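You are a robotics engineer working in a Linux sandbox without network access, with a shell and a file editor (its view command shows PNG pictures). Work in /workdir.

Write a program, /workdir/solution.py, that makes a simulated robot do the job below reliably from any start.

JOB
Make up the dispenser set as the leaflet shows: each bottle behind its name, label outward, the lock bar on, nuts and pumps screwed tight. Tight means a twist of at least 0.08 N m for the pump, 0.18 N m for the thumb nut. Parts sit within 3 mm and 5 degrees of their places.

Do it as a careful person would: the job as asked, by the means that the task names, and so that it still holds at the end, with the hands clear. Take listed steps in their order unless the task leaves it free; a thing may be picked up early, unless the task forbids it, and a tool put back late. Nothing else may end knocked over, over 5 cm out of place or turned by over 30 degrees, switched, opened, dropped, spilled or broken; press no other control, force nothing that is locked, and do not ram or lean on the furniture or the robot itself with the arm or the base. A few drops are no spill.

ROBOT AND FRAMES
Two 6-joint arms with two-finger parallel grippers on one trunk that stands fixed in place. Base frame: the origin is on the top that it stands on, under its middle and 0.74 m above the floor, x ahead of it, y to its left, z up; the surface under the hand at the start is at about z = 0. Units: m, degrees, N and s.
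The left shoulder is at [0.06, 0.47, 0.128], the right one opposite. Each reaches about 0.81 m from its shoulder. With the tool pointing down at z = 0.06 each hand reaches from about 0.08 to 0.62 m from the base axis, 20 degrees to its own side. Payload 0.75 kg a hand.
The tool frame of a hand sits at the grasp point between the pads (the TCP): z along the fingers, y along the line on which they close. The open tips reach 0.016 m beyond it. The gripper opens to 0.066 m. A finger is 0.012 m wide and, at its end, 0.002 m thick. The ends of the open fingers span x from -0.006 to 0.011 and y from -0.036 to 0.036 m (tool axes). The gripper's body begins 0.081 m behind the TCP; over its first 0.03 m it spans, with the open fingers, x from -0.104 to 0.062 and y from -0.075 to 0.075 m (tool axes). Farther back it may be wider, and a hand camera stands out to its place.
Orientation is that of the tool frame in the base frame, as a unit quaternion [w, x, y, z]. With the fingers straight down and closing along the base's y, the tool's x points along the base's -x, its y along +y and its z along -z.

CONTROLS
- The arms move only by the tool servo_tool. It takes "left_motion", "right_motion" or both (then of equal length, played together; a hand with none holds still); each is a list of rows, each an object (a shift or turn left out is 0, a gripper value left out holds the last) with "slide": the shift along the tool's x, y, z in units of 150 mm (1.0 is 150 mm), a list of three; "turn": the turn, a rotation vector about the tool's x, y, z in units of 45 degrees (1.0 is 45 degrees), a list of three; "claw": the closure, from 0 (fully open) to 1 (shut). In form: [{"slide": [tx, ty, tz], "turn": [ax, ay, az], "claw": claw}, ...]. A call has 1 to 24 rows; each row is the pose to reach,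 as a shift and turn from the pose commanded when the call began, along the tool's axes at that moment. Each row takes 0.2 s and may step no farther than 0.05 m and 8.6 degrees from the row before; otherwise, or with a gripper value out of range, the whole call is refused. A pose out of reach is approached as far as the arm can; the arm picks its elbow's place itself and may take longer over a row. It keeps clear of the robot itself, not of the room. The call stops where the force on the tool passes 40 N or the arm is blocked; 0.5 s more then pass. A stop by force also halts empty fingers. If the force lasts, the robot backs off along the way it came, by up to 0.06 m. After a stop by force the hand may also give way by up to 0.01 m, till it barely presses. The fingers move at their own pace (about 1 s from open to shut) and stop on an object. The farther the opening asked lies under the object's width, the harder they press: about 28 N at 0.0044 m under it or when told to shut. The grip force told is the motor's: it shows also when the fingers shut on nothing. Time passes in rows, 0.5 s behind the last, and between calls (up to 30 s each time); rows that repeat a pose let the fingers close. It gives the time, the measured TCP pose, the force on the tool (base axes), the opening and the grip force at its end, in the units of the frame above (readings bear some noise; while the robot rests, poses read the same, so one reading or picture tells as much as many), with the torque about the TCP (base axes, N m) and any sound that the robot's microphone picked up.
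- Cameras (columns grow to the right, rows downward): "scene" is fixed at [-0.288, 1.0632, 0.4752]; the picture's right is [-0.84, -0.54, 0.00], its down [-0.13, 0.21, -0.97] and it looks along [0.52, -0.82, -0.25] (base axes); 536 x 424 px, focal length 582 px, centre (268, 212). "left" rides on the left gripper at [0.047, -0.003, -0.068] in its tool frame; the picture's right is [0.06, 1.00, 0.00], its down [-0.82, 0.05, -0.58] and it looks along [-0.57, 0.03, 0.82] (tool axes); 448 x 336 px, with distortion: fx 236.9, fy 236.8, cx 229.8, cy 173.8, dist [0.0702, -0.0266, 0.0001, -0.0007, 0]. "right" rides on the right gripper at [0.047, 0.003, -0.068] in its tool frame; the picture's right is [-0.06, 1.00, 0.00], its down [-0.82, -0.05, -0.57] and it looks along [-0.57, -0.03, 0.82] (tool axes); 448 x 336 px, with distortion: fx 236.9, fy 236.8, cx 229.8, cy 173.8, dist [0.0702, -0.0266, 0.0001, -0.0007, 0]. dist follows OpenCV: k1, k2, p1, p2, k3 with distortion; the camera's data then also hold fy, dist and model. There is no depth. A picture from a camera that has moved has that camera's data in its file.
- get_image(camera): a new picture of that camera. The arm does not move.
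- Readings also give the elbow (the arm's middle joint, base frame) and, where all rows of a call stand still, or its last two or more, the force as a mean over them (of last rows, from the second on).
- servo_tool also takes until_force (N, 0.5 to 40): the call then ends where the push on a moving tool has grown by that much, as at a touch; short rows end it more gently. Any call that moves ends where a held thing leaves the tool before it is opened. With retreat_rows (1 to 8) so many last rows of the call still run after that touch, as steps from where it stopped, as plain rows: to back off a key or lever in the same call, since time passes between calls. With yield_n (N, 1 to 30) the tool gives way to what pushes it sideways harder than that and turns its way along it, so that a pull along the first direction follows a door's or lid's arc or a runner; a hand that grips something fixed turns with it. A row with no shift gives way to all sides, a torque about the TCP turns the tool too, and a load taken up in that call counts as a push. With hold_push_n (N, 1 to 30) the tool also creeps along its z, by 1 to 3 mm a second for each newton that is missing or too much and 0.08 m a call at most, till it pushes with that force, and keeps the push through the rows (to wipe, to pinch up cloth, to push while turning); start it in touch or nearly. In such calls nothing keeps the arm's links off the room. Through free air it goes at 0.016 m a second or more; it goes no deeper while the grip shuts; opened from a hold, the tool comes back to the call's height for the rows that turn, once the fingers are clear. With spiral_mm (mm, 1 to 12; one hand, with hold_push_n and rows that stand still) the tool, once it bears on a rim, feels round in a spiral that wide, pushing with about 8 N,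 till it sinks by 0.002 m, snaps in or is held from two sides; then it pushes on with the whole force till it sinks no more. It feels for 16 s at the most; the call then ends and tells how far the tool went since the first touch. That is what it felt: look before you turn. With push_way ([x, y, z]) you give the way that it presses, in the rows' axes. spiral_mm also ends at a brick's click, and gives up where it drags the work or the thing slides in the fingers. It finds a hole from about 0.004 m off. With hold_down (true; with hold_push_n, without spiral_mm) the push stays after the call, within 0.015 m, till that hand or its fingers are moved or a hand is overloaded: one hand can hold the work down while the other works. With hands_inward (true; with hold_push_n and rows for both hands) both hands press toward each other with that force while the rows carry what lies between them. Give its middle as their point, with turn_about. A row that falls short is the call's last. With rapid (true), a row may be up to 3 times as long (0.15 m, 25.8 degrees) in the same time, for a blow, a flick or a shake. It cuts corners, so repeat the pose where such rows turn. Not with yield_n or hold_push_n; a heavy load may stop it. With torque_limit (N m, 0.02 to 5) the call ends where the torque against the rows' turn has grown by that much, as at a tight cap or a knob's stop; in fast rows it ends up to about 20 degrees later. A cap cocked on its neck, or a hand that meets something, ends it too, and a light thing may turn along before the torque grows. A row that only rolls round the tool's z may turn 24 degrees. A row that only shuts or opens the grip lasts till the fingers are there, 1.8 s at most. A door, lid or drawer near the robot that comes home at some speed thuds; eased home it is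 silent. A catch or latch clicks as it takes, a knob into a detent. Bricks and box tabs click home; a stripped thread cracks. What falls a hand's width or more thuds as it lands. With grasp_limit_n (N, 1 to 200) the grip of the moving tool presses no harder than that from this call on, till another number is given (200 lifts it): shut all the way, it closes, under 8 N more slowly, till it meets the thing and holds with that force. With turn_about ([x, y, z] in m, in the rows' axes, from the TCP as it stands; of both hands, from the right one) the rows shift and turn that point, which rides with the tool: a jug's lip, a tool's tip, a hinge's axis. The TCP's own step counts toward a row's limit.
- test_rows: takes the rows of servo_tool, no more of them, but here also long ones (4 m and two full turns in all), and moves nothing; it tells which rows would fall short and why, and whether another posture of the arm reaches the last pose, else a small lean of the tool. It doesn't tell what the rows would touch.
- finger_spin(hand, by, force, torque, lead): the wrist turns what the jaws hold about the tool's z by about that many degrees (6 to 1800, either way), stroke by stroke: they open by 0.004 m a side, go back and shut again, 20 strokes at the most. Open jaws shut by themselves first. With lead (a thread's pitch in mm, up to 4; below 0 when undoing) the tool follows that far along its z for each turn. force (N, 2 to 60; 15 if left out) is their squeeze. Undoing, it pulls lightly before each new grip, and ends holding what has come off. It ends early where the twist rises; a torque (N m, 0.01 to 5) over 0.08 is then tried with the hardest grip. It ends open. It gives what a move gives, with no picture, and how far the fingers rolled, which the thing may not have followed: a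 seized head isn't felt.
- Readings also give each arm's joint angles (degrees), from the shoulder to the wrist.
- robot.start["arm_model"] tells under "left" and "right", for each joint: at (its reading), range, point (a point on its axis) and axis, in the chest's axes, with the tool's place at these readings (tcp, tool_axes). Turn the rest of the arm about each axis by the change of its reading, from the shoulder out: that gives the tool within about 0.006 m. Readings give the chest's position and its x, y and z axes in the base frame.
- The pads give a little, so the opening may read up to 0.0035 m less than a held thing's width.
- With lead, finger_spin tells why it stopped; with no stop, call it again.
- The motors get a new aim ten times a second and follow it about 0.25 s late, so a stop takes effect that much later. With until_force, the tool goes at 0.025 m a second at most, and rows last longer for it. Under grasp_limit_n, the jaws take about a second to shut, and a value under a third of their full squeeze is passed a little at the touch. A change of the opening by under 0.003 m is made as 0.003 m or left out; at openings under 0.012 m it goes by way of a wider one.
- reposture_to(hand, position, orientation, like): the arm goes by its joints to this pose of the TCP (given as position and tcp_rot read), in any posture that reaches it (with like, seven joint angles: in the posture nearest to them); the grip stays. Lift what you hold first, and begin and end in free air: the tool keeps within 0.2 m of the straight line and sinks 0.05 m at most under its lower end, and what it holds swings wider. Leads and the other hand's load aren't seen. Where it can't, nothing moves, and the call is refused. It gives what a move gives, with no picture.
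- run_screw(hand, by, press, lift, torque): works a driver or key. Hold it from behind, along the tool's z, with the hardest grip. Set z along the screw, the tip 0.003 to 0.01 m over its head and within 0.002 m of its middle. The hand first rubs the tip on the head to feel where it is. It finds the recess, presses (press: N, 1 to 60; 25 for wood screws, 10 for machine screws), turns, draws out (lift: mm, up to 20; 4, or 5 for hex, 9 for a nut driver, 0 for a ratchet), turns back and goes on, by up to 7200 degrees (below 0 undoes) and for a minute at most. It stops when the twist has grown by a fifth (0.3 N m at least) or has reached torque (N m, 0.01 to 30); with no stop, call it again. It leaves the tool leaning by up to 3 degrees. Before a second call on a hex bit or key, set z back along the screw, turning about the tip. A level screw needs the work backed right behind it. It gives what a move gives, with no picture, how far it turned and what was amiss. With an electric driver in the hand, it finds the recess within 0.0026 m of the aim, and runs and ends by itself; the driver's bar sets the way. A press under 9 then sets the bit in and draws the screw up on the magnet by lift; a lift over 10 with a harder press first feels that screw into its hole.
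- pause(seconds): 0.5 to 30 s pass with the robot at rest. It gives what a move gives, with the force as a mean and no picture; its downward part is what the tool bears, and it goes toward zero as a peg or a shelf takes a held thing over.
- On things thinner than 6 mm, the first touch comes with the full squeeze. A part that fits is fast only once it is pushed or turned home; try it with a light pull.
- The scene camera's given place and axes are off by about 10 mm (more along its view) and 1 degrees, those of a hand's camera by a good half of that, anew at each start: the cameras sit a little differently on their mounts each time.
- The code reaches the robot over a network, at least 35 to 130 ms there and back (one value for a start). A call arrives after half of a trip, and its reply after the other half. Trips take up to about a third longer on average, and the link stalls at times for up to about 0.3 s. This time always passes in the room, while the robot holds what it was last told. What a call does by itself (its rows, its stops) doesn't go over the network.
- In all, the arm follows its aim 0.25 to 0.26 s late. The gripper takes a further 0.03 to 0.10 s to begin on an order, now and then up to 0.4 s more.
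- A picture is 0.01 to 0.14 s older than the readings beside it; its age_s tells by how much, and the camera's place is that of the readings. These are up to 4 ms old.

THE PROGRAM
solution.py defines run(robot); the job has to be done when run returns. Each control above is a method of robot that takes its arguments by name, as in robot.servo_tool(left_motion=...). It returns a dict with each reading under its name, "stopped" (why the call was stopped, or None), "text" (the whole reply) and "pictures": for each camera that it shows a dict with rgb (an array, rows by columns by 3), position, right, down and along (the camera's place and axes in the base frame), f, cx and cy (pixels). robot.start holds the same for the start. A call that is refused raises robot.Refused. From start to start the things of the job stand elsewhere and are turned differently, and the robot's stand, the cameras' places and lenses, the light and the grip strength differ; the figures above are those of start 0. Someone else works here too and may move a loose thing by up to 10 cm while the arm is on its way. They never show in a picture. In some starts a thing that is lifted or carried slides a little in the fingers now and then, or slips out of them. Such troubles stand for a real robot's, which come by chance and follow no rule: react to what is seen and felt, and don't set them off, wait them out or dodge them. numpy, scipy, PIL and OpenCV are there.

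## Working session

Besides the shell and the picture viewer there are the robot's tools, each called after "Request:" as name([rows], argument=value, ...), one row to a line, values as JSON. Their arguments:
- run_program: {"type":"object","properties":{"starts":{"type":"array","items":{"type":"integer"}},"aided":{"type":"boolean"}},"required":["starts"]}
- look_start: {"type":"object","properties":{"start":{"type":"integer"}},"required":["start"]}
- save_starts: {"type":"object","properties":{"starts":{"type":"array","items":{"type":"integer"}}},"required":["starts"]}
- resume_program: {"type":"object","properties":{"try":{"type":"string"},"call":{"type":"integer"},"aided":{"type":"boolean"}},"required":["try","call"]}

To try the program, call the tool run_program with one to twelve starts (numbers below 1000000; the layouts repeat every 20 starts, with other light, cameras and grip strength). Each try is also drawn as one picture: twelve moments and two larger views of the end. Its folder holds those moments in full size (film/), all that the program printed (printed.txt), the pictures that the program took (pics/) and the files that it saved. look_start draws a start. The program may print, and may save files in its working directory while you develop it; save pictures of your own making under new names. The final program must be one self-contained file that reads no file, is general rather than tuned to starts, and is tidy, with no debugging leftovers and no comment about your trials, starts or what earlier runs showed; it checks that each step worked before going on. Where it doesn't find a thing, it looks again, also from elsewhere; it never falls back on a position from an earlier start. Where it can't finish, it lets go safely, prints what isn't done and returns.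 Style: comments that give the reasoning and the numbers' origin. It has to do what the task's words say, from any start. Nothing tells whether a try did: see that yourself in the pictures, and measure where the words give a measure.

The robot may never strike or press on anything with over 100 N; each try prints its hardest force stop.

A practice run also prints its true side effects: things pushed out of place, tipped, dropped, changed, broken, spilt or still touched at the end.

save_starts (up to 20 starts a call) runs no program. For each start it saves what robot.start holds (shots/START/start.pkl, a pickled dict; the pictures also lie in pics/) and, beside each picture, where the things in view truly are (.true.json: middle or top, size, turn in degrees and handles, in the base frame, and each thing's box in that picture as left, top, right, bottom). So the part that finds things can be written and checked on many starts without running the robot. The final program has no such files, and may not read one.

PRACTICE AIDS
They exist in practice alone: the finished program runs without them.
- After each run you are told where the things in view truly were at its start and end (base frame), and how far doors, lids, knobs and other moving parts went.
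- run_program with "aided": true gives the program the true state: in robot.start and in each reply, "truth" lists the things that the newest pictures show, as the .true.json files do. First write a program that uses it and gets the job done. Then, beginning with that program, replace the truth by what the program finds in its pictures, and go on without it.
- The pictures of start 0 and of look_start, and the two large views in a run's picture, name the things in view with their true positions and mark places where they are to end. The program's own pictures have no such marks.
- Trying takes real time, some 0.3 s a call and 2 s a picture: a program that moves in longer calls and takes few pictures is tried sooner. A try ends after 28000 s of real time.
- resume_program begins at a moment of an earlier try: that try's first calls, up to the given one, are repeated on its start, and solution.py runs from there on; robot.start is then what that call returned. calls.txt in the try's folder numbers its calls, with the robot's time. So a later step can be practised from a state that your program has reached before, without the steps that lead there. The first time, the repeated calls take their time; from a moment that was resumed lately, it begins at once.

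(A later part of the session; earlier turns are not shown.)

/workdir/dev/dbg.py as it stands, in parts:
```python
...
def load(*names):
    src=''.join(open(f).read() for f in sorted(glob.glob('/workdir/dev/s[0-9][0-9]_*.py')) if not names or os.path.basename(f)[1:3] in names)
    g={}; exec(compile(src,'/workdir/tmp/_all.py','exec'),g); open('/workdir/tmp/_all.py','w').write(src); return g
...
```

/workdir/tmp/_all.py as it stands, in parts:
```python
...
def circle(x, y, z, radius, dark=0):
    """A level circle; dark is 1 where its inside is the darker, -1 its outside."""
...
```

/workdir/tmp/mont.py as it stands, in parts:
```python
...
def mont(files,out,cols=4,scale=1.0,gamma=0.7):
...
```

```bash
cd /workdir && cat dev/dbg.py dev/geo.py dev/bundle.py dev/probe_lib.py dev/kin0.py
```

```text
import sys,os,pickle,json,glob,time
sys.path.insert(0,'/workdir/tmp')
import numpy as np, cv2
from mont import mont
np.set_printoptions(suppress=True,precision=2,linewidth=220)
def load(*names):
    src=''.join(open(f).read() for f in sorted(glob.glob('/workdir/dev/s[0-9][0-9]_*.py')) if not names or os.path.basename(f)[1:3] in names)
    g={}; exec(compile(src,'/workdir/tmp/_all.py','exec'),g); open('/workdir/tmp/_all.py','w').write(src); return g
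def draw(v,items,s=2,text='',gamma=0.7):
    im=cv2.resize(((v.rgb[:,:,::-1]/255.)**gamma*255).astype(np.uint8),None,fx=s,fy=s,interpolation=cv2.INTER_CUBIC)
    for shape,at,col in items:
        rows,px,n,sg=v.visible_edges(shape,at)
        for p in px: cv2.circle(im,tuple(np.rint(((p+.5)*s-.5)*16).astype(int)),int(7*s),col,-1,cv2.LINE_AA,4)
    cv2.putText(im,text,(4,im.shape[0]-6),0,0.25*s+0.1,(0,255,255),1)
    return im
def grid(ims,cols,out='/workdir/tmp/m.png'):
    ims=list(ims)
    while len(ims)%cols: ims.append(ims[0]*0)
    cv2.imwrite(out,np.vstack([np.hstack(ims[i:i+cols]) for i in range(0,len(ims),cols)]))
from bundle import *
G=load('00','10','20'); globals().update(G)
M0={'left':unsix(np.array([47.3,-3.1,-67.9,-28.02,-26.52,83.61])*[MM,MM,MM,DEG,DEG,DEG]),'right':unsix(np.array([47.3,3.1,-67.9,-26.84,-28.59,90.22])*[MM,MM,MM,DEG,DEG,DEG])}
def mkfing(g,o):
    rows=[]
    for s in(-1,1):
        P=lambda x,y,z: np.array([x+g['x0'],s*(o*500+y),z+g['z0']])*MM
        A,A2,B=P(g['w'],g['y0'],16),P(g['w'],g['y1'],16),P(-g['w'],g['y0'],16); C=P(g['xc'],g['yc'],-24); D=P(g['xd'],g['yd'],-24)
        rows+=[stroke(A,B,(0,s,0)),stroke(A2,A2+.8*(C-A2),(-1,0,0)),stroke(B,B+.9*(D-B),(0,s,0))]
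    return Group([Mark(np.vstack(rows),(0,0,-1))])
FG={'w': 4.85, 'y0': 0.0, 'y1': 2.0, 'xc': 12.82, 'yc': 19.65, 'xd': -19.12, 'yd': 3.85, 'x0': 2.5, 'z0': 0.0}
def cube(r,st): a=np.arange(-r,r+1e-9,st); return np.array(list(itertools.product(a,a,a)))
def fitmount(v,h,o,g=FG):
    ex=inverse(M0[h]); A=adjoint(M0[h]); sp=A@np.diag(np.array([4*MM]*3+[.5*DEG]*3)**2)@A.T; sh=mkfing(g,o)
    fs=[v.fit(sh,at,sp,reach=10,expected=ex) for at in v.search(sh,[ex],cube(16*MM,2*MM),best=4)]
    f=max(fs,key=lambda f:f.match); return f,sp,ex
def maskfing(v,at,o):
    for s in(-1,1):
        P=np.array([(6.2,-.8,17),(6.2,4,17),(-4.6,-.8,17),(-4.6,4,17),(14.5,-.8,-24),(14.5,22,-24),(-19,3,-24),(-19,22,-24),(17,-.8,-38),(17,50,-30),(-35,3,-60),(-35,50,-60)])
        P=np.c_[P[:,0],s*(o*500+P[:,1]),P[:,2]]*MM
        px=v.project(carry(at,P)); m=np.zeros(v.free.shape,np.uint8); cv2.fillConvexPoly(m,cv2.convexHull(px.astype(np.int32)),1)
        v.free&=cv2.dilate(m,np.ones((5,5),np.uint8))==0
def mm(*a): return np.array(a,float)*MM
def mkstand(g,arg=None):
    H=g['H']; sh=[Block(mm(-g['L'],-g['W'],0),mm(g['L'],g['W'],H))]
    for k in(-1,0,1):
        x=k*g['pitch']; a=g['pk']
        sh.append(Mark(outline([mm(x+i*a,j*a,H-g['ch']) for i,j in((-1,-1),(1,-1),(1,1),(-1,1))],1)))
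    sh[0].hides=lambda eye,p,b=Block(mm(-g['L'],-g['W'],0),mm(g['L'],g['W'],H-g['ch'])):b.hides(eye,p)
    for k in(-1,1):
        sh+=[Rod(*mm(k*g['px'],0,g['pr'],H,g['sh'])),Rod(*mm(k*g['px'],0,g['sr'],g['sh'],g['tip']),rims=('top',))]
    return Group(sh)
SG=dict(L=137,W=40,H=32,pitch=66,pk=24.7,ch=1.5,px=122,pr=6,sh=104,sr=3,tip=127)
from dbg import *
from scipy.spatial import cKDTree
def bundle(G,make,geo,free,items,iters=4,width=1.0,sig=3.0,verbose=True):
    """items: dicts with v, at, spread, expected, arg ; make(geo,arg)->shape ; geo in mm"""
    carry,inverse,six,unsix=G['carry'],G['inverse'],G['six'],G['unsix']
    geo=dict(geo); g0=dict(geo)
    for it in range(iters):
        H=np.eye(len(free))/sig**2; b=np.array([(g0[k]-geo[k])/sig**2 for k in free]); ms=[]
        for e in items:
            v=e['v']; shape=make(geo,e.get('arg'))
            f=v.fit(shape,e['at'],e['spread'],reach=3,expected=e.get('expected')); at=e['at']=f.at; e['fit']=f; ms.append(f.match)
            rows,px,nr,sg=v.visible_edges(shape,at)
            e['back']=None
            if len(rows)<10: continue
            off,clear=v.steps(px,nr,sg,4); P=rows[:,:3]; seen=carry(at,P)
            pull=nr*v.f/seen[:,2:]; pull=np.c_[pull,-(pull*seen[:,:2]).sum(1)/seen[:,2]]@at[:3,:3]
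            Jp=np.c_[pull,np.cross(P,pull)]; Jg=[]
            eye=inverse(at)[:3,3]; tn=rows[:,3:6]/np.linalg.norm(rows[:,3:6],axis=1)[:,None]
            key=lambda r: np.c_[r[:,:3],0.001*r[:,3:6]/np.linalg.norm(r[:,3:6],axis=1)[:,None]]
            for k in free:
                r2=make({**geo,k:geo[k]+0.1},e.get('arg')).edges(eye); d,i=cKDTree(key(r2)).query(key(rows))
                dv=r2[i,:3]-P; t2=r2[i,3:6]/np.linalg.norm(r2[i,3:6],axis=1)[:,None]; tm=(tn+t2); tm/=np.linalg.norm(tm,axis=1)[:,None]
                dv-=tm*(dv*tm).sum(1)[:,None]
                Jg.append((dv*pull).sum(1)/0.1*(d<0.001))
            Jg=np.array(Jg).T
            near=clear*np.exp(-.5*(off/width)**2); tot=near.sum(1); aim=(near*off).sum(1)/(tot+1e-9); w=tot/(tot+.25)/(1.5*width)**2
            pr=np.linalg.inv(e['spread']); ast=six(inverse(e['expected'])@at) if e.get('expected') is not None else np.zeros(6)
            A=Jp.T@(w[:,None]*Jp)+pr; B=Jp.T@(w[:,None]*Jg); bp=Jp.T@(w*aim)-pr@ast
            e['back']=(A,B,bp)
            H+=Jg.T@(w[:,None]*Jg)-B.T@np.linalg.solve(A,B); b+=Jg.T@(w*aim)-B.T@np.linalg.solve(A,bp)
        d=np.linalg.solve(H,b)*1.3
        for e in items:
            if e['back']: A,B,bp=e['back']; e['at']=e['at']@unsix(np.linalg.solve(A,bp-B@d))
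        for k,x in zip(free,d): geo[k]+=x
        if verbose and (it==iters-1 or it%3==0): print('match %.3f'%np.mean(ms),{k:round(float(geo[k]),2) for k in free})
    if verbose: print('sd',dict(zip(free,np.sqrt(np.diag(np.linalg.inv(H))).round(2).tolist())))
    return geo
def tool(G,r,h):
    q=r[h+'_tcp_rot']; return G['pose'](r[h+'_position'],G['Rotation'].from_quat([*q[1:],q[0]]).as_rotvec())
import numpy as np, time, pickle, sys, os, json
from scipy.spatial.transform import Rotation as Rot
def qR(q): return Rot.from_quat([q[1],q[2],q[3],q[0]]).as_matrix()
DOWN=np.diag([-1.,1,-1])
def Rz(a): return Rot.from_euler('z',a,degrees=True).as_matrix()
def Ry(a): return Rot.from_euler('y',a,degrees=True).as_matrix()
def Rx(a): return Rot.from_euler('x',a,degrees=True).as_matrix()
SH={'left':np.array([.06,.47,.128]),'right':np.array([.06,-.47,.128])}
class P:
    def __init__(s,robot):
        s.r=robot; s.last=robot.start; s.log=[]
        s.cmd={h:[np.array(s.last[h+'_position']),qR(s.last[h+'_tcp_rot'])] for h in SH}
        s.truth=s.last.get('truth')
    def thing(s,name,k=0): return [t for t in s.truth if t['name']==name][k]
    def go(s,h,p,R=None,claw=None,step=0.03,quiet=False,**kw):
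        p=np.array(p,float)
        p0,R0=s.cmd[h]
        if R is None: R=R0
        reach=np.linalg.norm(p-0.2*R[:,2]-SH[h])
        if reach>0.6: print('OUT OF REACH',h,p,reach); return None
        d=R0.T@(p-p0); rv=Rot.from_matrix(R0.T@R).as_rotvec(degrees=True)
        n=min(24,int(max(np.linalg.norm(d)/step,np.linalg.norm(rv)/8))+1)
        rows=[dict(slide=list(d*k/n/0.15),turn=list(rv*k/n/45)) for k in range(1,n+1)]
        if claw is not None:
            for r in rows: r['claw']=claw
        r=s.r.servo_tool(**{h+'_motion':rows},**kw)
        s.cmd[h]=[p,R]; s.last=r
        if r['stopped'] and 'measured' in r['stopped']: s.sync(h)
        s.log.append(dict(h=h,p=p,R=R,r={k:v for k,v in r.items() if k not in('pictures','truth')}))
        if not quiet: print(h[0],'t',r['time_s'],np.round(p,3),'err',np.round((np.array(r[h+'_position'])-p)*1000,1),np.round(Rot.from_matrix(qR(r[h+'_tcp_rot'])@R.T).as_rotvec(degrees=True),1),'F',r[h+'_wrist_force'],'op',r[h+'_opening'],r[h+'_finger_force'],r['stopped'] or '',s.extra(r))
        return r
    def extra(s,r):
        return {k:v for k,v in r.items() if not k.startswith(('left_','right_','chest','time_s','text','stopped','truth','pictures','left joints','right joints'))} or ''
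    def sync(s,h): s.cmd[h]=[np.array(s.last[h+'_position']),qR(s.last[h+'_tcp_rot'])]
    def pic(s,h,tag=''):
        r=s.r.get_image(camera=h)
        s.log.append(dict(pic=r['pictures'][h],h=h,tag=tag,truth=r.get('truth'),r={k:v for k,v in s.last.items() if k not in('pictures','truth')}))
        if r.get('truth'): s.truth=r['truth']
        return r
    def save(s): pickle.dump(s.log,open('log.pkl','wb'))
import numpy as np,pickle
from scipy.spatial.transform import Rotation as Rot
def qR(q): return Rot.from_quat([q[1],q[2],q[3],q[0]]).as_matrix()
def rv(v): return Rot.from_rotvec(v).as_matrix()
J=[0,1,3,4,5,6]
class K:
    def __init__(s,m,chest):
        s.at=np.radians(m['at'])[J]; s.pt=np.array(m['point'])[J]+chest; s.ax=np.array(m['axis'])[J]; s.ax/=np.linalg.norm(s.ax,axis=1)[:,None]
        s.T=np.eye(4); s.T[:3,:3]=Rot.from_matrix(np.array(m['tool_axes']).T).as_matrix(); s.T[:3,3]=np.array(m['tcp'])+chest
    def fk(s,q,jac=False):
        T=np.eye(4); A=[];Pp=[]
        for a,p,d in zip(s.ax,s.pt,q-s.at):
            A.append(T[:3,:3]@a); Pp.append(T[:3,:3]@p+T[:3,3])
            E=np.eye(4); E[:3,:3]=rv(a*d); E[:3,3]=p-E[:3,:3]@p; T=T@E
        T=T@s.T
        if jac:
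            A=np.array(A); return T,np.vstack([np.cross(A,T[:3,3]-np.array(Pp)).T,A.T])
        return T
    def ik(s,p,R,q):
        q=q.copy()
        for i in range(30):
            T,Jm=s.fk(q,True); e=np.r_[p-T[:3,3],Rot.from_matrix(R@T[:3,:3].T).as_rotvec()]
            q+=np.linalg.solve(Jm.T@Jm+1e-8*np.eye(6),Jm.T@e)
            if np.abs(e).max()<1e-7: break
        return q
```

```bash
cd /workdir && cat tmp/f7.py; echo ------; cat tmp/f8.py; echo -----; cat dev/p5.py; echo ----; cat dev/p4.py; echo; cat tmp/mont.py; ls shots/0 shots/0/pics; cat shots/0/pics/*left.true.json | head -c 3000
```

```text
import sys; sys.path.insert(0,'dev')
from geo import *
SG.update(H=35,sh=108,tip=128,sr=2.75,pitch=66.2,pk=24.8)
items=[]
a=np.arange(-.04,.041,.005); XY=np.array([(x,y,z) for x in a for y in a for z in(-.01,0,.01)])
for run,s in(('007_start1',1),('007_start16',16),('007_start13',13)):
    st=pickle.load(open(f'shots/{s}/start.pkl','rb')); L=pickle.load(open(f'runs/{run}/log.pkl','rb'))
    for e in L:
        if 'pic' not in e and e['r']['stopped']: print(e['r']['right_position'],e['r']['right_elbow'],e['r']['right_joint angles'],e['r']['stopped'][:70])
    print('elbows',min(e['r']['right_elbow'][1] for e in L),max(e['r']['left_elbow'][1] for e in L))
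    mount={h:fitmount(View(st['pictures'][h]),h,st[h+'_opening'])[0].at for h in M0}
    t=[t for t in json.load(open(f'shots/{s}/pics/000_scene.true.json'))['things'] if t['name']=='dispenser stand'][0]
    for i,e in enumerate(L):
        if 'pic' not in e or e['h']=='scene': continue
        h=e['h']
        v=View(e['pic']); maskfing(v,mount[h],e['r'][h+'_opening'])
        cam=tool(G,e['r'],h)@inverse(mount[h]); W=upright(*t['centre'][:2],0,t['yaw']*DEG); ex=inverse(cam)@W
        A=adjoint(inverse(ex)); sp=A@np.diag(np.array([12*MM]*3+[3*DEG]*3)**2)@A.T
        sh=mkstand(SG)
        c=v.search(sh,[ex@upright(0,0,0,d*DEG) for d in(-6,-2,2,6)],XY@cam[:3,:3],best=5)
        fs=[v.fit(sh,at,sp,reach=14,expected=ex) for at in c]; f=max(fs,key=lambda f:f.match*f.count**.3)
        items.append(dict(at=f.at,info=f.info,match=f.match,count=f.count,h=h,W=W,r=e['r'],mount=mount[h],run=s,i=i))
    print([round(e['match'],2) for e in items if e['run']==s])
pickle.dump(items,open('tmp/cal_items.pkl','wb'))
------
import sys; sys.path.insert(0,'dev')
from geo import *
from kin0 import K,J
from scipy.optimize import least_squares
items=pickle.load(open('tmp/cal_items.pkl','rb'))
for s in(1,16,13):
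  st=pickle.load(open(f'shots/{s}/start.pkl','rb'))
  for h in('left','right'):
    k=K(st['arm_model'][h],np.array([0,0,.128])); E=[e for e in items if e['run']==s and e['h']==h and e['match']>.66]
    for e in E:
        e['T']=T=tool(G,e['r'],h); e['q']=k.ik(T[:3,3],T[:3,:3],np.radians(e['r'][h+'_joint angles'])[J]); _,Jm=k.fk(e['q'],True)
        # gravity torques: 1 kg at hand, plus forearm
        e['g1']=(Jm[:3]+np.cross(Jm[3:].T,-.11*T[:3,2]).T)[2]
    for mode in('off','off+flex','off+flex+mount'):
        def res(x,raw=False):
            r=[]
            for e in E:
                dq=x[:6]*DEG
                if 'flex' in mode: dq=dq+np.r_[0,x[6:10],0]*e['g1']*10*DEG
                Tt=k.fk(e['q']+dq); m=inverse(e['mount'])
                m=unsix(np.r_[x[13:16]*MM*('mount' in mode),x[16:19]*DEG])@m
                W=e['W']@upright(x[10]*MM,x[11]*MM,0,x[12]*DEG)
                d=six(inverse(Tt)@W@inverse(e['at'])@inverse(m))
                r.append(d/[MM,MM,MM,.2*DEG,.2*DEG,.2*DEG])
            if raw: return np.array(r)*[1,1,1,.2,.2,.2]
            return np.r_[np.ravel(r),x[:6]/10,x[6:10]/3,x[10:13]/.3,x[13:16]/3,x[16:19]/.5]
        o=least_squares(res,np.zeros(19),loss='soft_l1')
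        print(s,h,mode,len(E),'off',o.x[:6],'flex',o.x[6:10],'mnt',o.x[13:],'rms',np.sqrt(np.median(res(o.x,True)**2,0))*1.48)
-----
def run(robot):
    p=P(robot); rng=np.random.default_rng(1)
    st=p.thing('dispenser stand'); c=np.array(st['centre'])
    p.go('right',[0.2,-0.35,0.25],DOWN,quiet=True); p.go('left',[0.2,0.35,0.25],DOWN,quiet=True)
    for h,sg in(('left',1),('right',-1)):
        k=K(robot.start['arm_model'][h],np.array([0,0,.128])); q=np.radians(p.last[h+'_joint angles'])[J]; n=0
        for tries in range(5000):
            pos=np.array([rng.uniform(.15,.48),sg*rng.uniform(-.02,.38),rng.uniform(.19,.27)])
            d=c-pos; az=np.degrees(np.arctan2(d[1],d[0])); dist=np.hypot(d[0],d[1])
            yaw=az+rng.uniform(-25,25) if dist>0.1 else rng.uniform(-150,150)
            R=Rz(yaw)@Ry(-rng.uniform(-20,35))@Rx(rng.uniform(-10,10))@DOWN
            if np.linalg.norm(pos-.2*R[:,2]-SH[h])>0.585: continue
            cam=pos+R@[.047,0,-.068]; dd=R.T@(c-[0,0,.03]-cam); el=np.degrees(np.arctan2(-dd[0],dd[2]))
            if not 10<el<32: continue
            if np.degrees(Rot.from_matrix(p.cmd[h][1].T@R).magnitude())>100: continue
            q2=k.ik(pos,R,q)
            if np.abs(np.degrees(q2[5]))>160 or abs(np.degrees(q2[3]))>90 or not 20<np.degrees(q2[4])<120: continue
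            r=p.go(h,pos,R,quiet=True); q=q2
            if np.linalg.norm(r[h+'_position']-pos)>0.015: print('off',r['text'][-300:])
            robot.pause(seconds=0.5) if 0 else None
            p.pic(h,'cal'); n+=1
            if n>=22: break
        p.go(h,[0.2,sg*0.35,0.25],quiet=True); p.go(h,[0.2,sg*0.35,0.25],DOWN,quiet=True)
    p.save()
----
def run(robot):
    p=P(robot)
    st=p.thing('dispenser stand'); c=np.array(st['centre']); yaw=st['yaw']; u=Rz(yaw)[:,0]; v=Rz(yaw)[:,1]
    if u[0]<0: u=-u; v=-v; yaw+=180
    gb=np.array(p.thing('shampoo bottle')['centre']); by=p.thing('shampoo bottle')['yaw']
    bar=np.array(p.thing('lock bar')['centre']); baryaw=p.thing('lock bar')['yaw']
    pumps=[np.array(t['centre']) for t in p.truth if t['name']=='pump']
    def look(h,q,R=DOWN,tag='',**k):
        if p.go(h,q,R,quiet=True,**k): p.pic(h,tag)
    look('right',[bar[0]-0.12,bar[1],0.19],tag='bar')
    look('right',[bar[0]-0.02,bar[1]-0.01,0.18],Rz(90)@DOWN,tag='bar')
    look('right',[pumps[0][0]-0.01,pumps[0][1],0.165],tag='pump')
    look('right',[pumps[0][0],pumps[0][1]-0.05,0.165],Rz(90)@DOWN,tag='pump')
    look('right',[pumps[0][0],pumps[0][1]-0.07,0.13],Rz(90)@Ry(-45)@DOWN,tag='pump')
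    p.go('right',[0.25,-0.3,0.25],Rz(90)@DOWN,quiet=True)
    p.go('right',[0.25,-0.3,0.25],DOWN,quiet=True)
    # drag by near pocket
    g=c-0.06*u; R=Rz(yaw)@DOWN
    look('left',[g[0]-0.07,g[1]+0.01,0.2],R,'stand')
    look('left',[g[0],g[1],0.17],R,'stand')
    look('left',[g[0],g[1],0.08],R,'stand',claw=0.6)
    look('left',[g[0],g[1],0.04],R,'stand',claw=0.6)
    p.go('left',[g[0]-0.08,g[1]+0.11,0.036],R,step=0.008); p.pic('left');p.pic('scene'); print(p.thing('dispenser stand'))
    p.sync('left')
    p.go('left',p.cmd['left'][0]+[0.004,-0.004,0],R)
    p.go('left',p.cmd['left'][0]+[0,0,0.15],R)
    p.go('left',p.cmd['left'][0]+[0,0,0.01],R,claw=0)
    st=p.thing('dispenser stand'); c=np.array(st['centre']); yaw=st['yaw']; u=Rz(yaw)[:,0]
    if u[0]<0: u=-u; yaw+=180
    R=Rz(yaw)@DOWN; g=c-0.07*u; g[2]=0.175
    look('left',g,R,'stand')
    k=K(robot.start['arm_model']['left'],np.array([0,0,.128]))
    q0=k.ik(g,R,np.radians(p.last['left_joint angles'])[J])
    seq=list(np.arange(0.25,1.6,0.25))+list(np.arange(1.25,-1.6,-0.25))+list(np.arange(-1.25,1.6,0.25))
    for i,a in enumerate(seq):
        T=k.fk(q0+np.radians(a)*np.array([1,1,-1,1,1,1]))
        p.go('left',T[:3,3],T[:3,:3],quiet=True); p.log[-1]['tag']='sweep'; p.pic('left','sweep')
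    r=robot.pause(seconds=3); print(r['left_position'],p.last['left_position'])
    for cl in (0,0.3,0.6,0.8,1.0,0):
        p.go('left',g,R,claw=cl,quiet=True);p.go('left',g,R,claw=cl,quiet=True); p.pic('left','claw')
    # side views of stand and bottles
    look('left',c+[0,0.12,0.12],Rz(-90)@DOWN,'stand')
    look('left',[gb[0],gb[1]-0.05,0.19],Rz(by+180)@DOWN,'bottle')
    look('left',[gb[0],gb[1]-0.01,0.16],Rz(by+180)@DOWN,'bottle')
    look('left',[gb[0],gb[1]-0.1,0.1],Rz(by+180)@Ry(-40)@DOWN,'bottle')
    p.go('left',[gb[0],gb[1]-0.1,0.19],Rz(by+180)@DOWN,quiet=True)
    p.go('left',[gb[0],gb[1],0.19],Rz(by+180)@DOWN,quiet=True)
    look('left',[gb[0],gb[1],0.08],Rz(by+180)@DOWN,'bottle')
    p.go('left',p.cmd['left'][0],claw=1); p.pic('left','held')
    print(robot.pause(seconds=1)['left_mean force'])
    p.go('left',p.cmd['left'][0]+[0,0,0.04]); p.pic('left','held')
    p.go('left',p.cmd['left'][0]+[0,0,-0.036])
    p.go('left',p.cmd['left'][0],claw=0)
    p.go('left',p.cmd['left'][0]+[0,0,0.11])
    p.pic('scene')
    p.save()

import sys,cv2,numpy as np,os
def mont(files,out,cols=4,scale=1.0,gamma=0.7):
    ims=[]
    for f in files:
        im=cv2.imread(f) if isinstance(f,str) else f
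        im=cv2.resize(im,(int(448*scale),int(336*scale)),interpolation=cv2.INTER_CUBIC if scale>1 else cv2.INTER_AREA)
        im=((im/255.)**gamma*255).astype(np.uint8)
        if isinstance(f,str): cv2.putText(im,os.path.basename(f)[:-4],(4,14),0,0.45,(0,255,255),1)
        ims.append(im)
    while len(ims)%cols: ims.append(ims[0]*0)
    cv2.imwrite(out,np.vstack([np.hstack(ims[i:i+cols]) for i in range(0,len(ims),cols)]))
if __name__=='__main__':
    mont(sys.argv[3:],'/workdir/tmp/m.png',int(sys.argv[1]),float(sys.argv[2]))
shots/0:
pics
start.pkl

shots/0/pics:
000_left.json
000_left.png
000_left.true.json
000_right.json
000_right.png
000_right.true.json
000_scene.json
000_scene.png
000_scene.true.json
{"time_s": 0.0, "things": [{"name": "dispenser stand", "centre": [0.373, 0.031, 0.064], "size": [0.274, 0.08, 0.128], "yaw": -15.0, "tilt": 0, "foot_top_z": [0.0, 0.128], "box": [17, -4, 147, 215]}, {"name": "shampoo bottle", "centre": [0.365, 0.382, 0.068], "size": [0.048, 0.048, 0.123], "yaw": -88.0, "tilt": 0, "foot_top_z": [0.006, 0.129], "box": [343, 106, 442, 181]}, {"name": "conditioner bottle", "centre": [0.465, 0.386, 0.068], "size": [0.048, 0.048, 0.123], "yaw": -88.0, "tilt": 0, "foot_top_z": [0.006, 0.129]}, {"name": "body wash bottle", "centre": [0.265, 0.377, 0.068], "size": [0.048, 0.048, 0.123], "yaw": -88.0, "tilt": 0, "foot_top_z": [0.006, 0.129], "box": [367, 9, 469, 79]}, {"name": "lock bar", "centre": [0.384, -0.241, 0.024], "size": [0.274, 0.044, 0.008], "yaw": -1.0, "tilt": 0, "foot_top_z": [0.02, 0.028]}, {"name": "pump", "centre": [0.291, -0.329, 0.074], "size": [0.032, 0.045, 0.12], "yaw": -91.0, "tilt": 0, "foot_top_z": [0.014, 0.134]}, {"name": "pump", "centre": [0.376, -0.33, 0.074], "size": [0.032, 0.045, 0.12], "yaw": -91.0, "tilt": 0, "foot_top_z":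 [0.014, 0.134]}, {"name": "pump", "centre": [0.461, -0.332, 0.074], "size": [0.032, 0.045, 0.12], "yaw": -91.0, "tilt": 0, "foot_top_z": [0.014, 0.134]}, {"name": "thumb nut", "centre": [0.318, 0.295, 0.016], "size": [0.026, 0.026, 0.019], "yaw": 2.0, "tilt": 0, "foot_top_z": [0.006, 0.025], "box": [298, 76, 324, 101]}, {"name": "thumb nut", "centre": [0.418, 0.299, 0.016], "size": [0.026, 0.026, 0.019], "yaw": 2.0, "tilt": 0, "foot_top_z": [0.006, 0.025], "box": [287, 152, 292, 164]}, {"name": "blue pump tray", "centre": [0.383, -0.286, 0.047], "size": [0.2, 0.31, 0.094], "yaw": -91.0, "tilt": 0, "foot_top_z": [0.0, 0.094]}, {"name": "blue bottle tray", "centre": [0.366, 0.347, 0.007], "size": [0.2, 0.31, 0.014], "yaw": -88.0, "tilt": 0, "foot_top_z": [0.0, 0.014], "box": [258, -4, 469, 214]}, {"name": "dispenser leaflet", "centre": [0.691, -0.036, 0.133], "size": [0.42, 0.193, 0.265], "yaw": -85.0, "tilt": 0, "foot_top_z": [0.0, 0.265], "box": [-10, 227, 215, 352]}]}
```

View /workdir/start0/pics/000_scene.png

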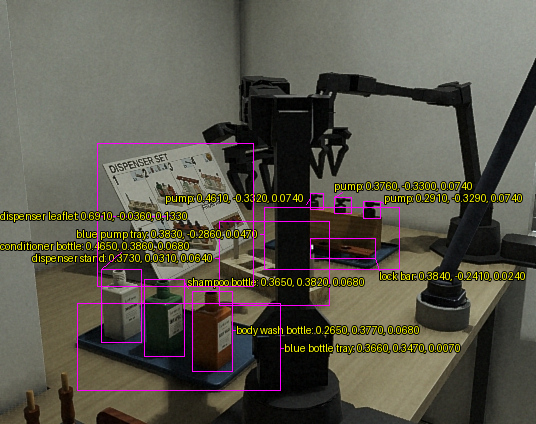

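```bash
cd /workdir && ls runs/006_start9/pics | head -100; python3 -c "
import pickle
L=pickle.load(open('runs/006_start9/log.pkl','rb'))
print([(i,e['h'][0],e['tag']) for i,e in enumerate(L) if 'pic' in e])
"
```

```text
000_left.json
000_left.png
000_right.json
000_right.png
000_scene.json
000_scene.png
002_right.json
002_right.png
004_right.json
004_right.png
007_right.json
007_right.png
009_right.json
009_right.png
011_right.json
011_right.png
017_left.json
017_left.png
019_left.json
019_left.png
021_left.json
021_left.png
023_left.json
023_left.png
026_left.json
026_left.png
027_scene.json
027_scene.png
032_left.json
032_left.png
035_left.json
035_left.png
037_left.json
037_left.png
039_left.json
039_left.png
041_left.json
041_left.png
043_left.json
043_left.png
045_left.json
045_left.png
048_left.json
048_left.png
050_left.json
050_left.png
052_left.json
052_left.png
054_left.json
054_left.png
056_left.json
056_left.png
058_left.json
058_left.png
061_left.json
061_left.png
063_left.json
063_left.png
065_left.json
065_left.png
067_left.json
067_left.png
069_left.json
069_left.png
071_left.json
071_left.png
074_left.json
074_left.png
076_left.json
076_left.png
078_left.json
078_left.png
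080_left.json
080_left.png
082_left.json
082_left.png
084_left.json
084_left.png
087_left.json
087_left.png
089_left.json
089_left.png
091_left.json
091_left.png
093_left.json
093_left.png
095_left.json
095_left.png
097_left.json
097_left.png
102_left.json
102_left.png
105_left.json
105_left.png
109_left.json
109_left.png
112_left.json
112_left.png
115_left.json
115_left.png
[(1, 'r', 'bar'), (3, 'r', 'bar'), (5, 'r', 'pump'), (7, 'r', 'pump'), (9, 'r', 'pump'), (13, 'l', 'stand'), (15, 'l', 'stand'), (17, 'l', 'stand'), (19, 'l', 'stand'), (21, 'l', ''), (22, 's', ''), (27, 'l', 'stand'), (29, 'l', 'sweep'), (31, 'l', 'sweep'), (33, 'l', 'sweep'), (35, 'l', 'sweep'), (37, 'l', 'sweep'), (39, 'l', 'sweep'), (41, 'l', 'sweep'), (43, 'l', 'sweep'), (45, 'l', 'sweep'), (47, 'l', 'sweep'), (49, 'l', 'sweep'), (51, 'l', 'sweep'), (53, 'l', 'sweep'), (55, 'l', 'sweep'), (57, 'l', 'sweep'), (59, 'l', 'sweep'), (61, 'l', 'sweep'), (63, 'l', 'sweep'), (65, 'l', 'sweep'), (67, 'l', 'sweep'), (69, 'l', 'sweep'), (71, 'l', 'sweep'), (73, 'l', 'sweep'), (75, 'l', 'sweep'), (77, 'l', 'sweep'), (79, 'l', 'sweep'), (81, 'l', 'sweep'), (83, 'l', 'sweep'), (85, 'l', 'sweep'), (87, 'l', 'sweep'), (90, 'l', 'claw'), (93, 'l', 'claw'), (96, 'l', 'claw'), (99, 'l', 'claw'), (102, 'l', 'claw'), (105, 'l', 'claw'), (107, 'l', 'stand'), (109, 'l', 'bottle'), (111, 'l', 'bottle'), (113, 'l', 'bottle'), (117, 'l', 'bottle'), (119, 'l', 'held'), (121, 'l', 'held'), (125, 's', '')]
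```

```bash
cd /workdir && P=runs/006_start9/pics && python3 tmp/mont.py 3 1.4 $P/002_right.png $P/004_right.png $P/007_right.png $P/009_right.png $P/011_right.png $P/097_left.png $P/102_left.png $P/105_left.png $P/109_left.png $P/112_left.png $P/095_left.png $P/017_left.png
```

```text
(no output)
```

View /workdir/tmp/m.png

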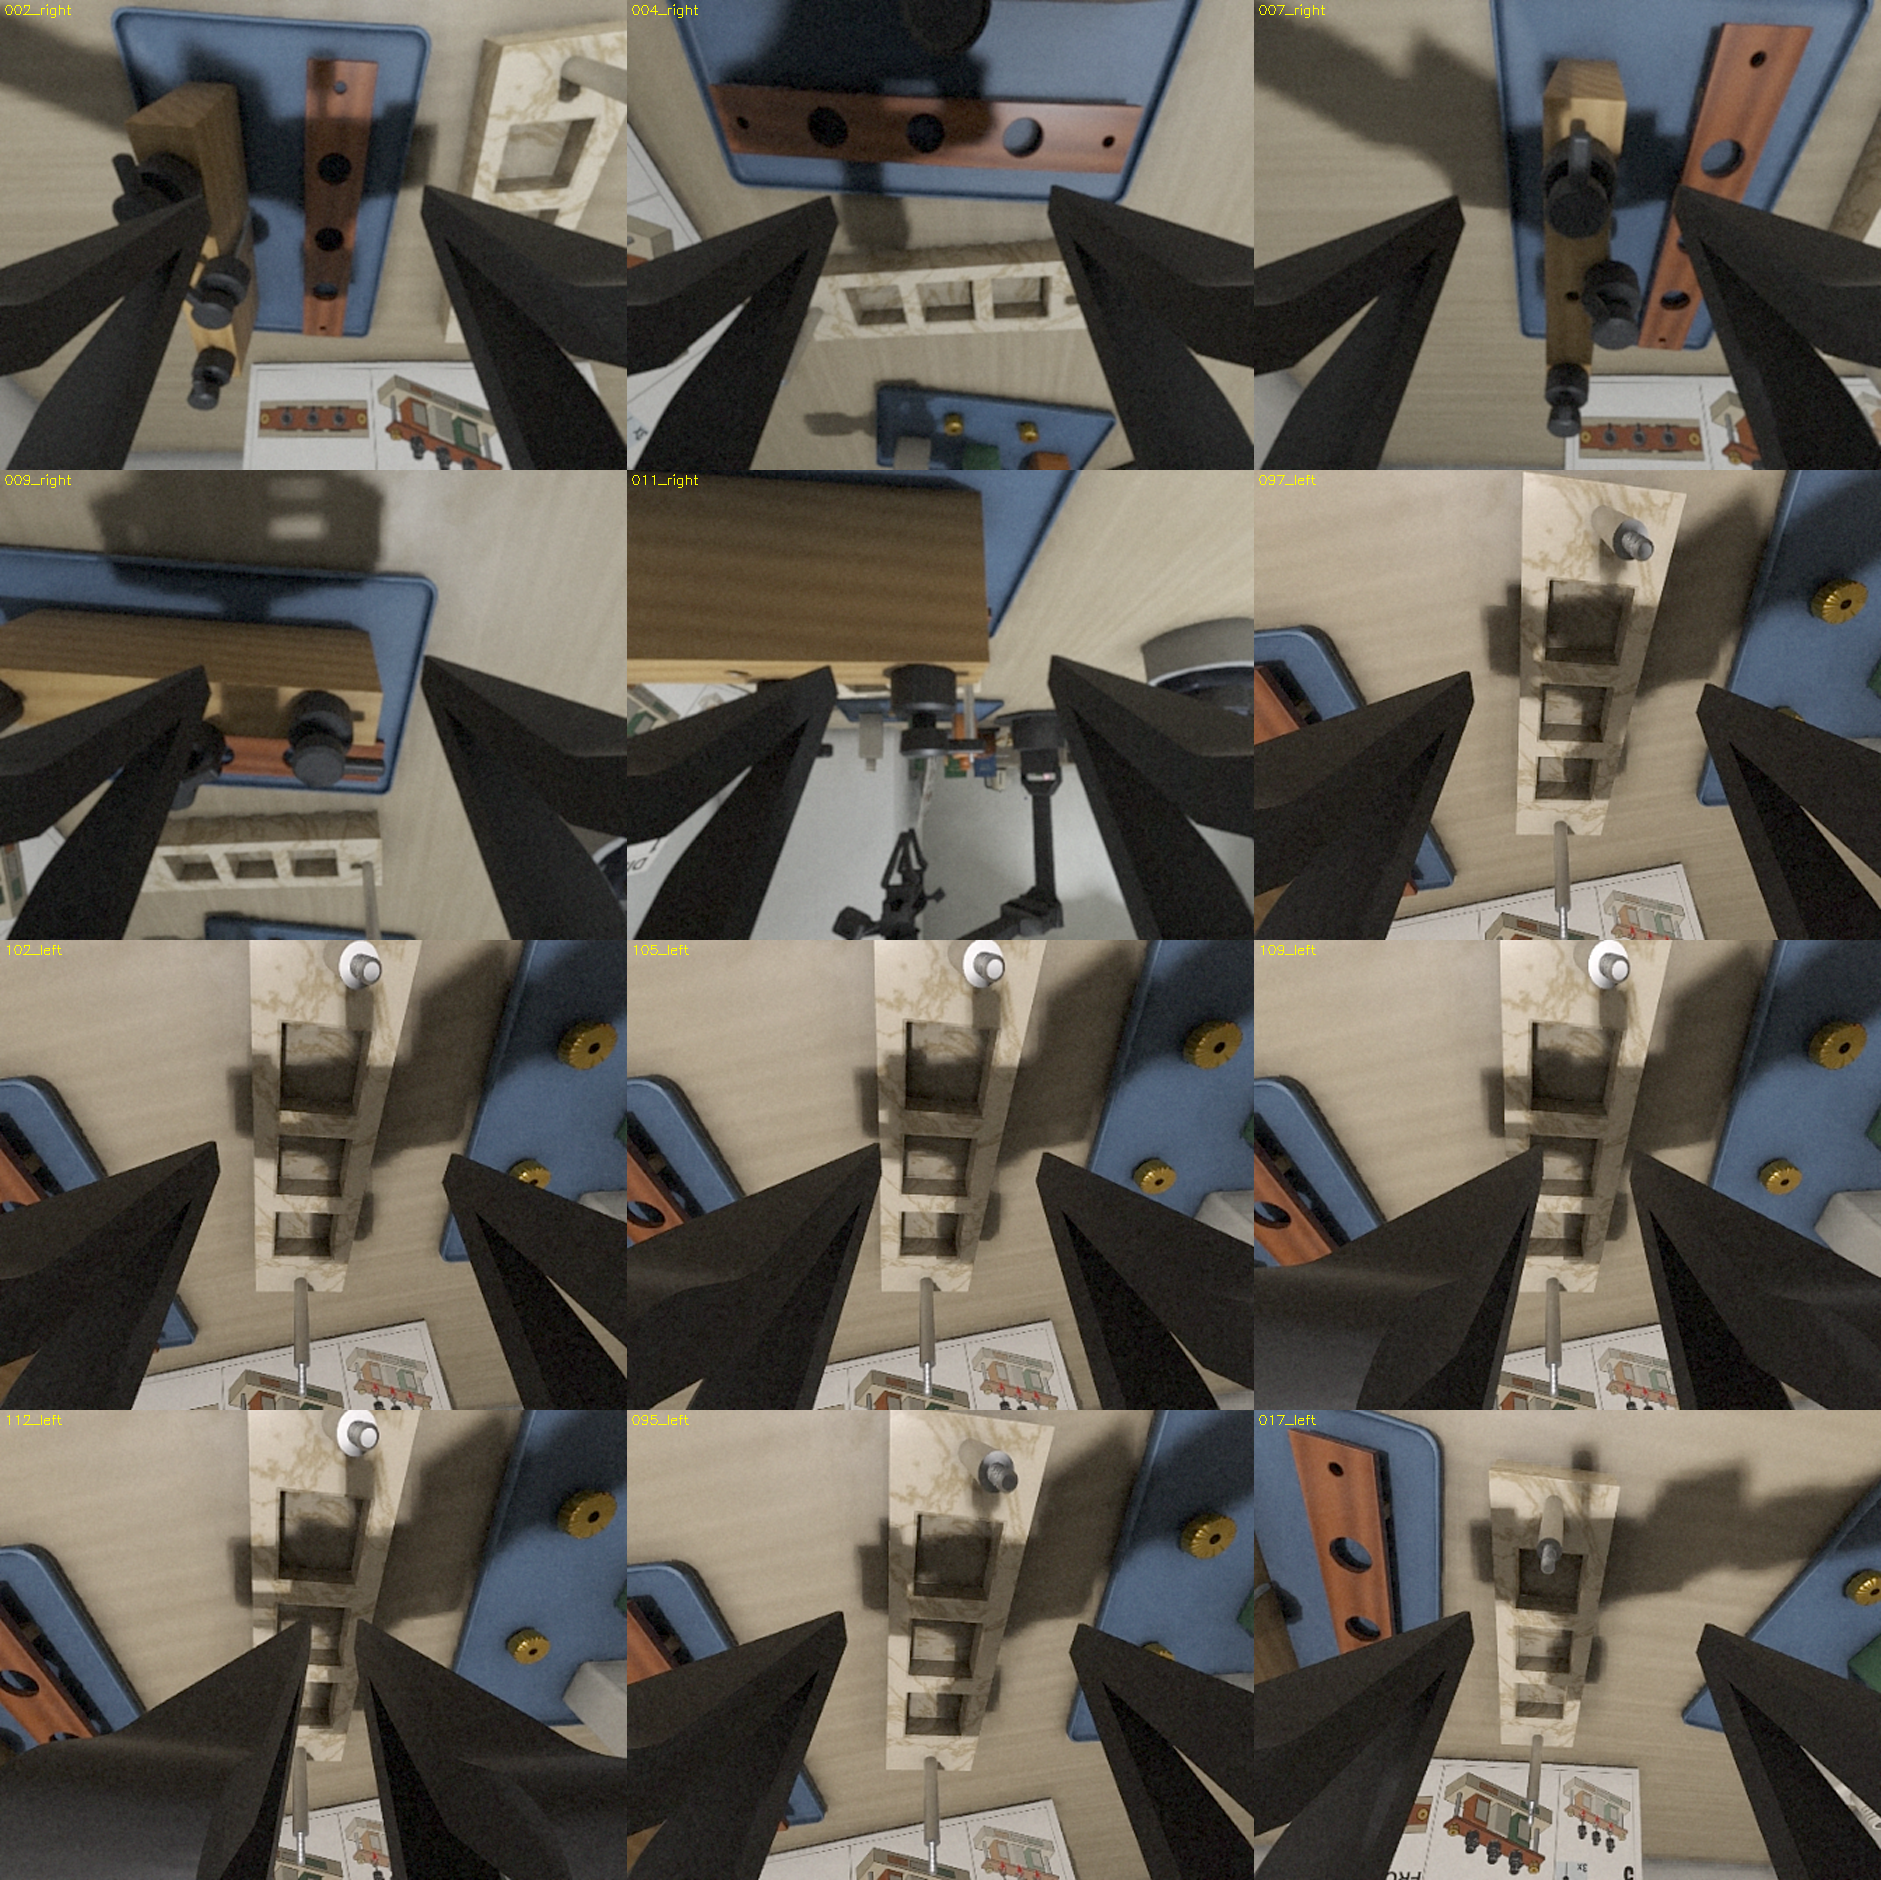

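```bash
cd /workdir && cat > tmp/show.py <<'E'
import sys,pickle; sys.path.insert(0,'/workdir/tmp')
from mont import mont
L=pickle.load(open(sys.argv[1]+'/log.pkl','rb'))
mont([L[int(i)]['pic']['rgb'][:,:,::-1].copy() for i in sys.argv[4:]],'/workdir/tmp/m.png',int(sys.argv[2]),float(sys.argv[3]))
E
python3 tmp/show.py runs/006_start9 3 1.4 107 109 111 113 117 119; python3 -c "
import pickle
for r in ('004_start10','005_start16'):
  L=pickle.load(open('runs/'+r+'/log.pkl','rb'))
  print([(i,e['h'][0],e['tag']) for i,e in enumerate(L) if 'pic' in e])
"
```

```text
[(1, 'r', ''), (3, 'r', ''), (5, 'r', ''), (7, 'r', ''), (9, 'r', ''), (11, 'r', ''), (14, 'r', ''), (16, 'r', ''), (18, 'r', ''), (21, 'l', ''), (23, 'l', ''), (25, 'l', ''), (27, 'l', ''), (29, 'l', ''), (31, 'l', ''), (33, 'l', ''), (35, 'l', ''), (37, 'l', ''), (39, 'l', ''), (41, 'l', ''), (43, 'l', ''), (45, 's', '')]
[(2, 'l', ''), (4, 'l', ''), (6, 'l', ''), (8, 'l', ''), (10, 'l', ''), (12, 'l', ''), (13, 's', ''), (16, 'l', ''), (17, 's', ''), (19, 'l', ''), (20, 's', ''), (23, 'l', '')]
```

View /workdir/tmp/m.png

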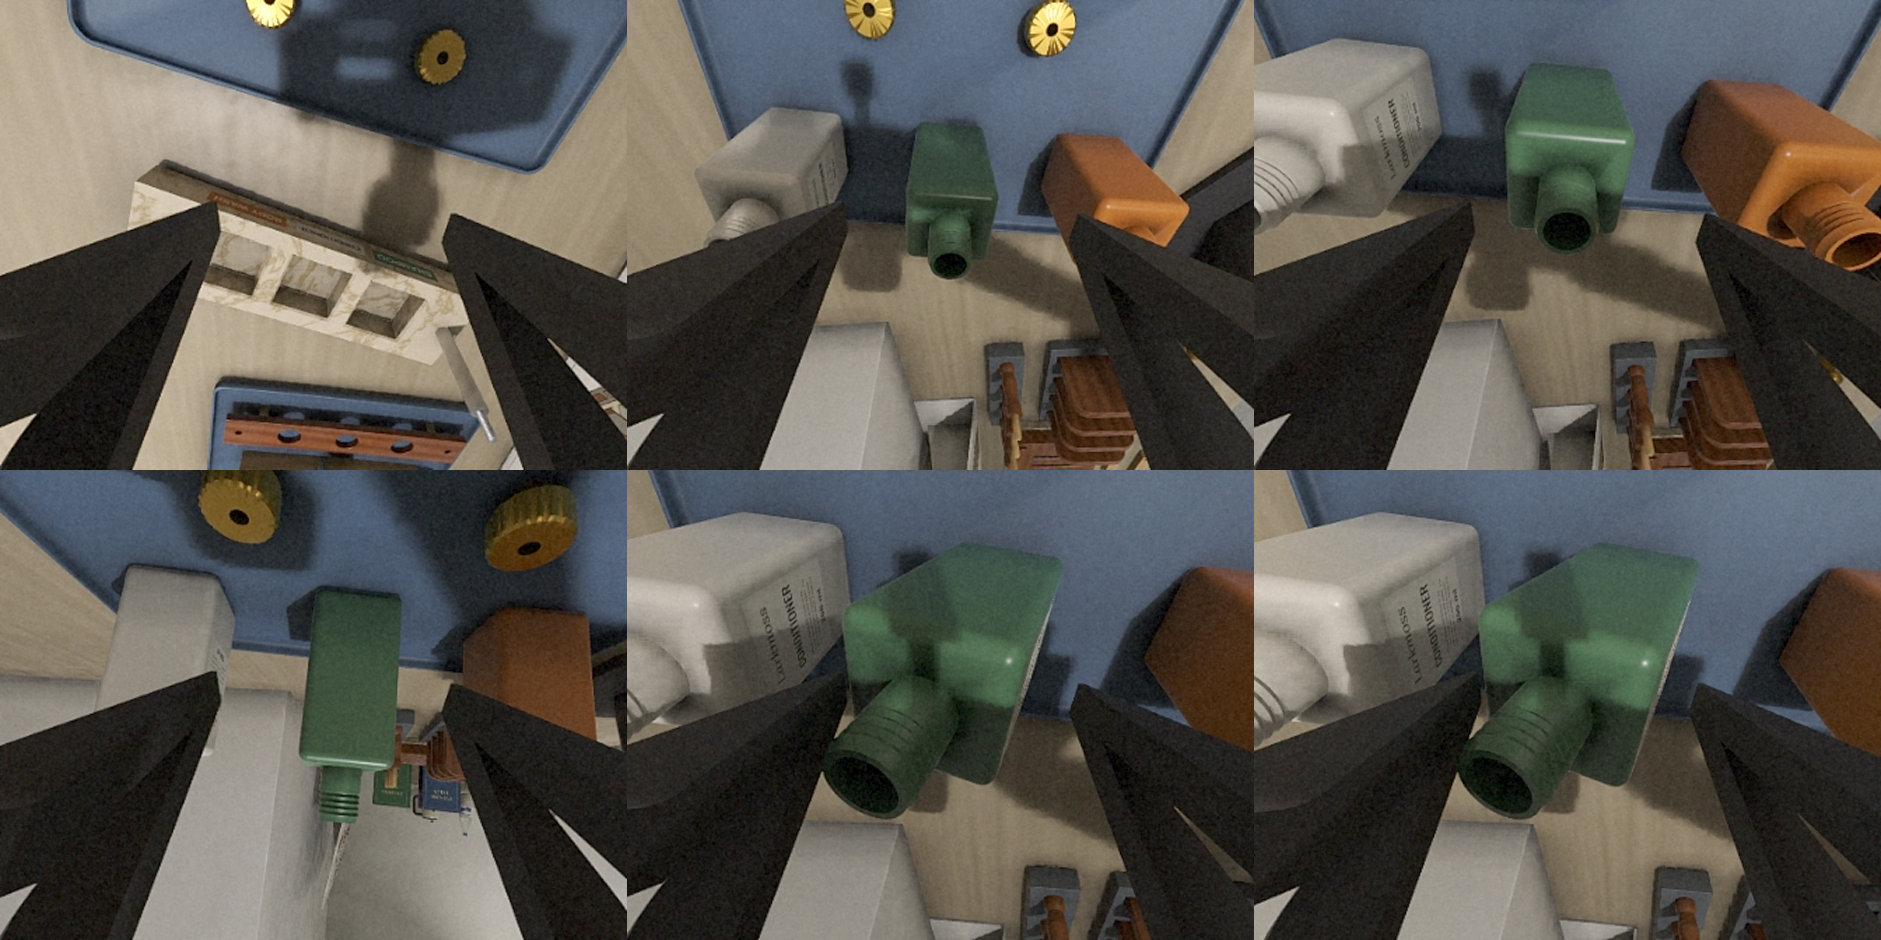

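```bash
cd /workdir && cat > tmp/lay.py <<'E'
import json,glob,cv2,numpy as np
S=600
def P(x,y): return (int(300-y*S*.62),int(290-x*S*.62))
ims=[]
for s in range(20):
    im=np.full((320,600,3),255,np.uint8)[:, 100:500].copy()
    def P(x,y): return (int(200-y*380),int(300-x*380))
    T={}
    for c in('scene','left','right'):
        for t in json.load(open(f'shots/{s}/pics/000_{c}.true.json'))['things']: T[(t['name'],tuple(t['centre']))]=t
    for t in T.values():
        a=np.radians(t['yaw']); R=np.array([[np.cos(a),-np.sin(a)],[np.sin(a),np.cos(a)]])
        q=[np.array(t['centre'][:2])+R@(np.array(t['size'][:2])/2*k) for k in((1,1),(1,-1),(-1,-1),(-1,1))]
        col=(0,0,255) if 'stand' in t['name'] else (255,0,0) if 'tray' in t['name'] else (0,0,0)
        cv2.polylines(im,[np.array([P(*p) for p in q])],True,col,1,cv2.LINE_AA)
        if 'stand' in t['name']: cv2.line(im,P(*q[1]),P(*q[2]),(0,160,0),3)
    for y in(.47,-.47): cv2.circle(im,P(.06,y),int(.55*380),(200,200,200),1); cv2.circle(im,P(.06,y),int(.515*380),(220,220,220),1)
    cv2.circle(im,P(0,0),19,(0,0,0),1); cv2.rectangle(im,P(.083,.04),P(.357,-.04),(200,120,200),1)
    cv2.putText(im,str(s),(5,20),0,.7,(0,0,0),2); cv2.rectangle(im,(0,0),(399,319),(0,0,0),1); ims.append(im)
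cv2.imwrite('tmp/m.png',np.vstack([np.hstack(ims[i:i+5]) for i in range(0,20,5)]))
E
python3 tmp/lay.py
```

```text
(no output)
```

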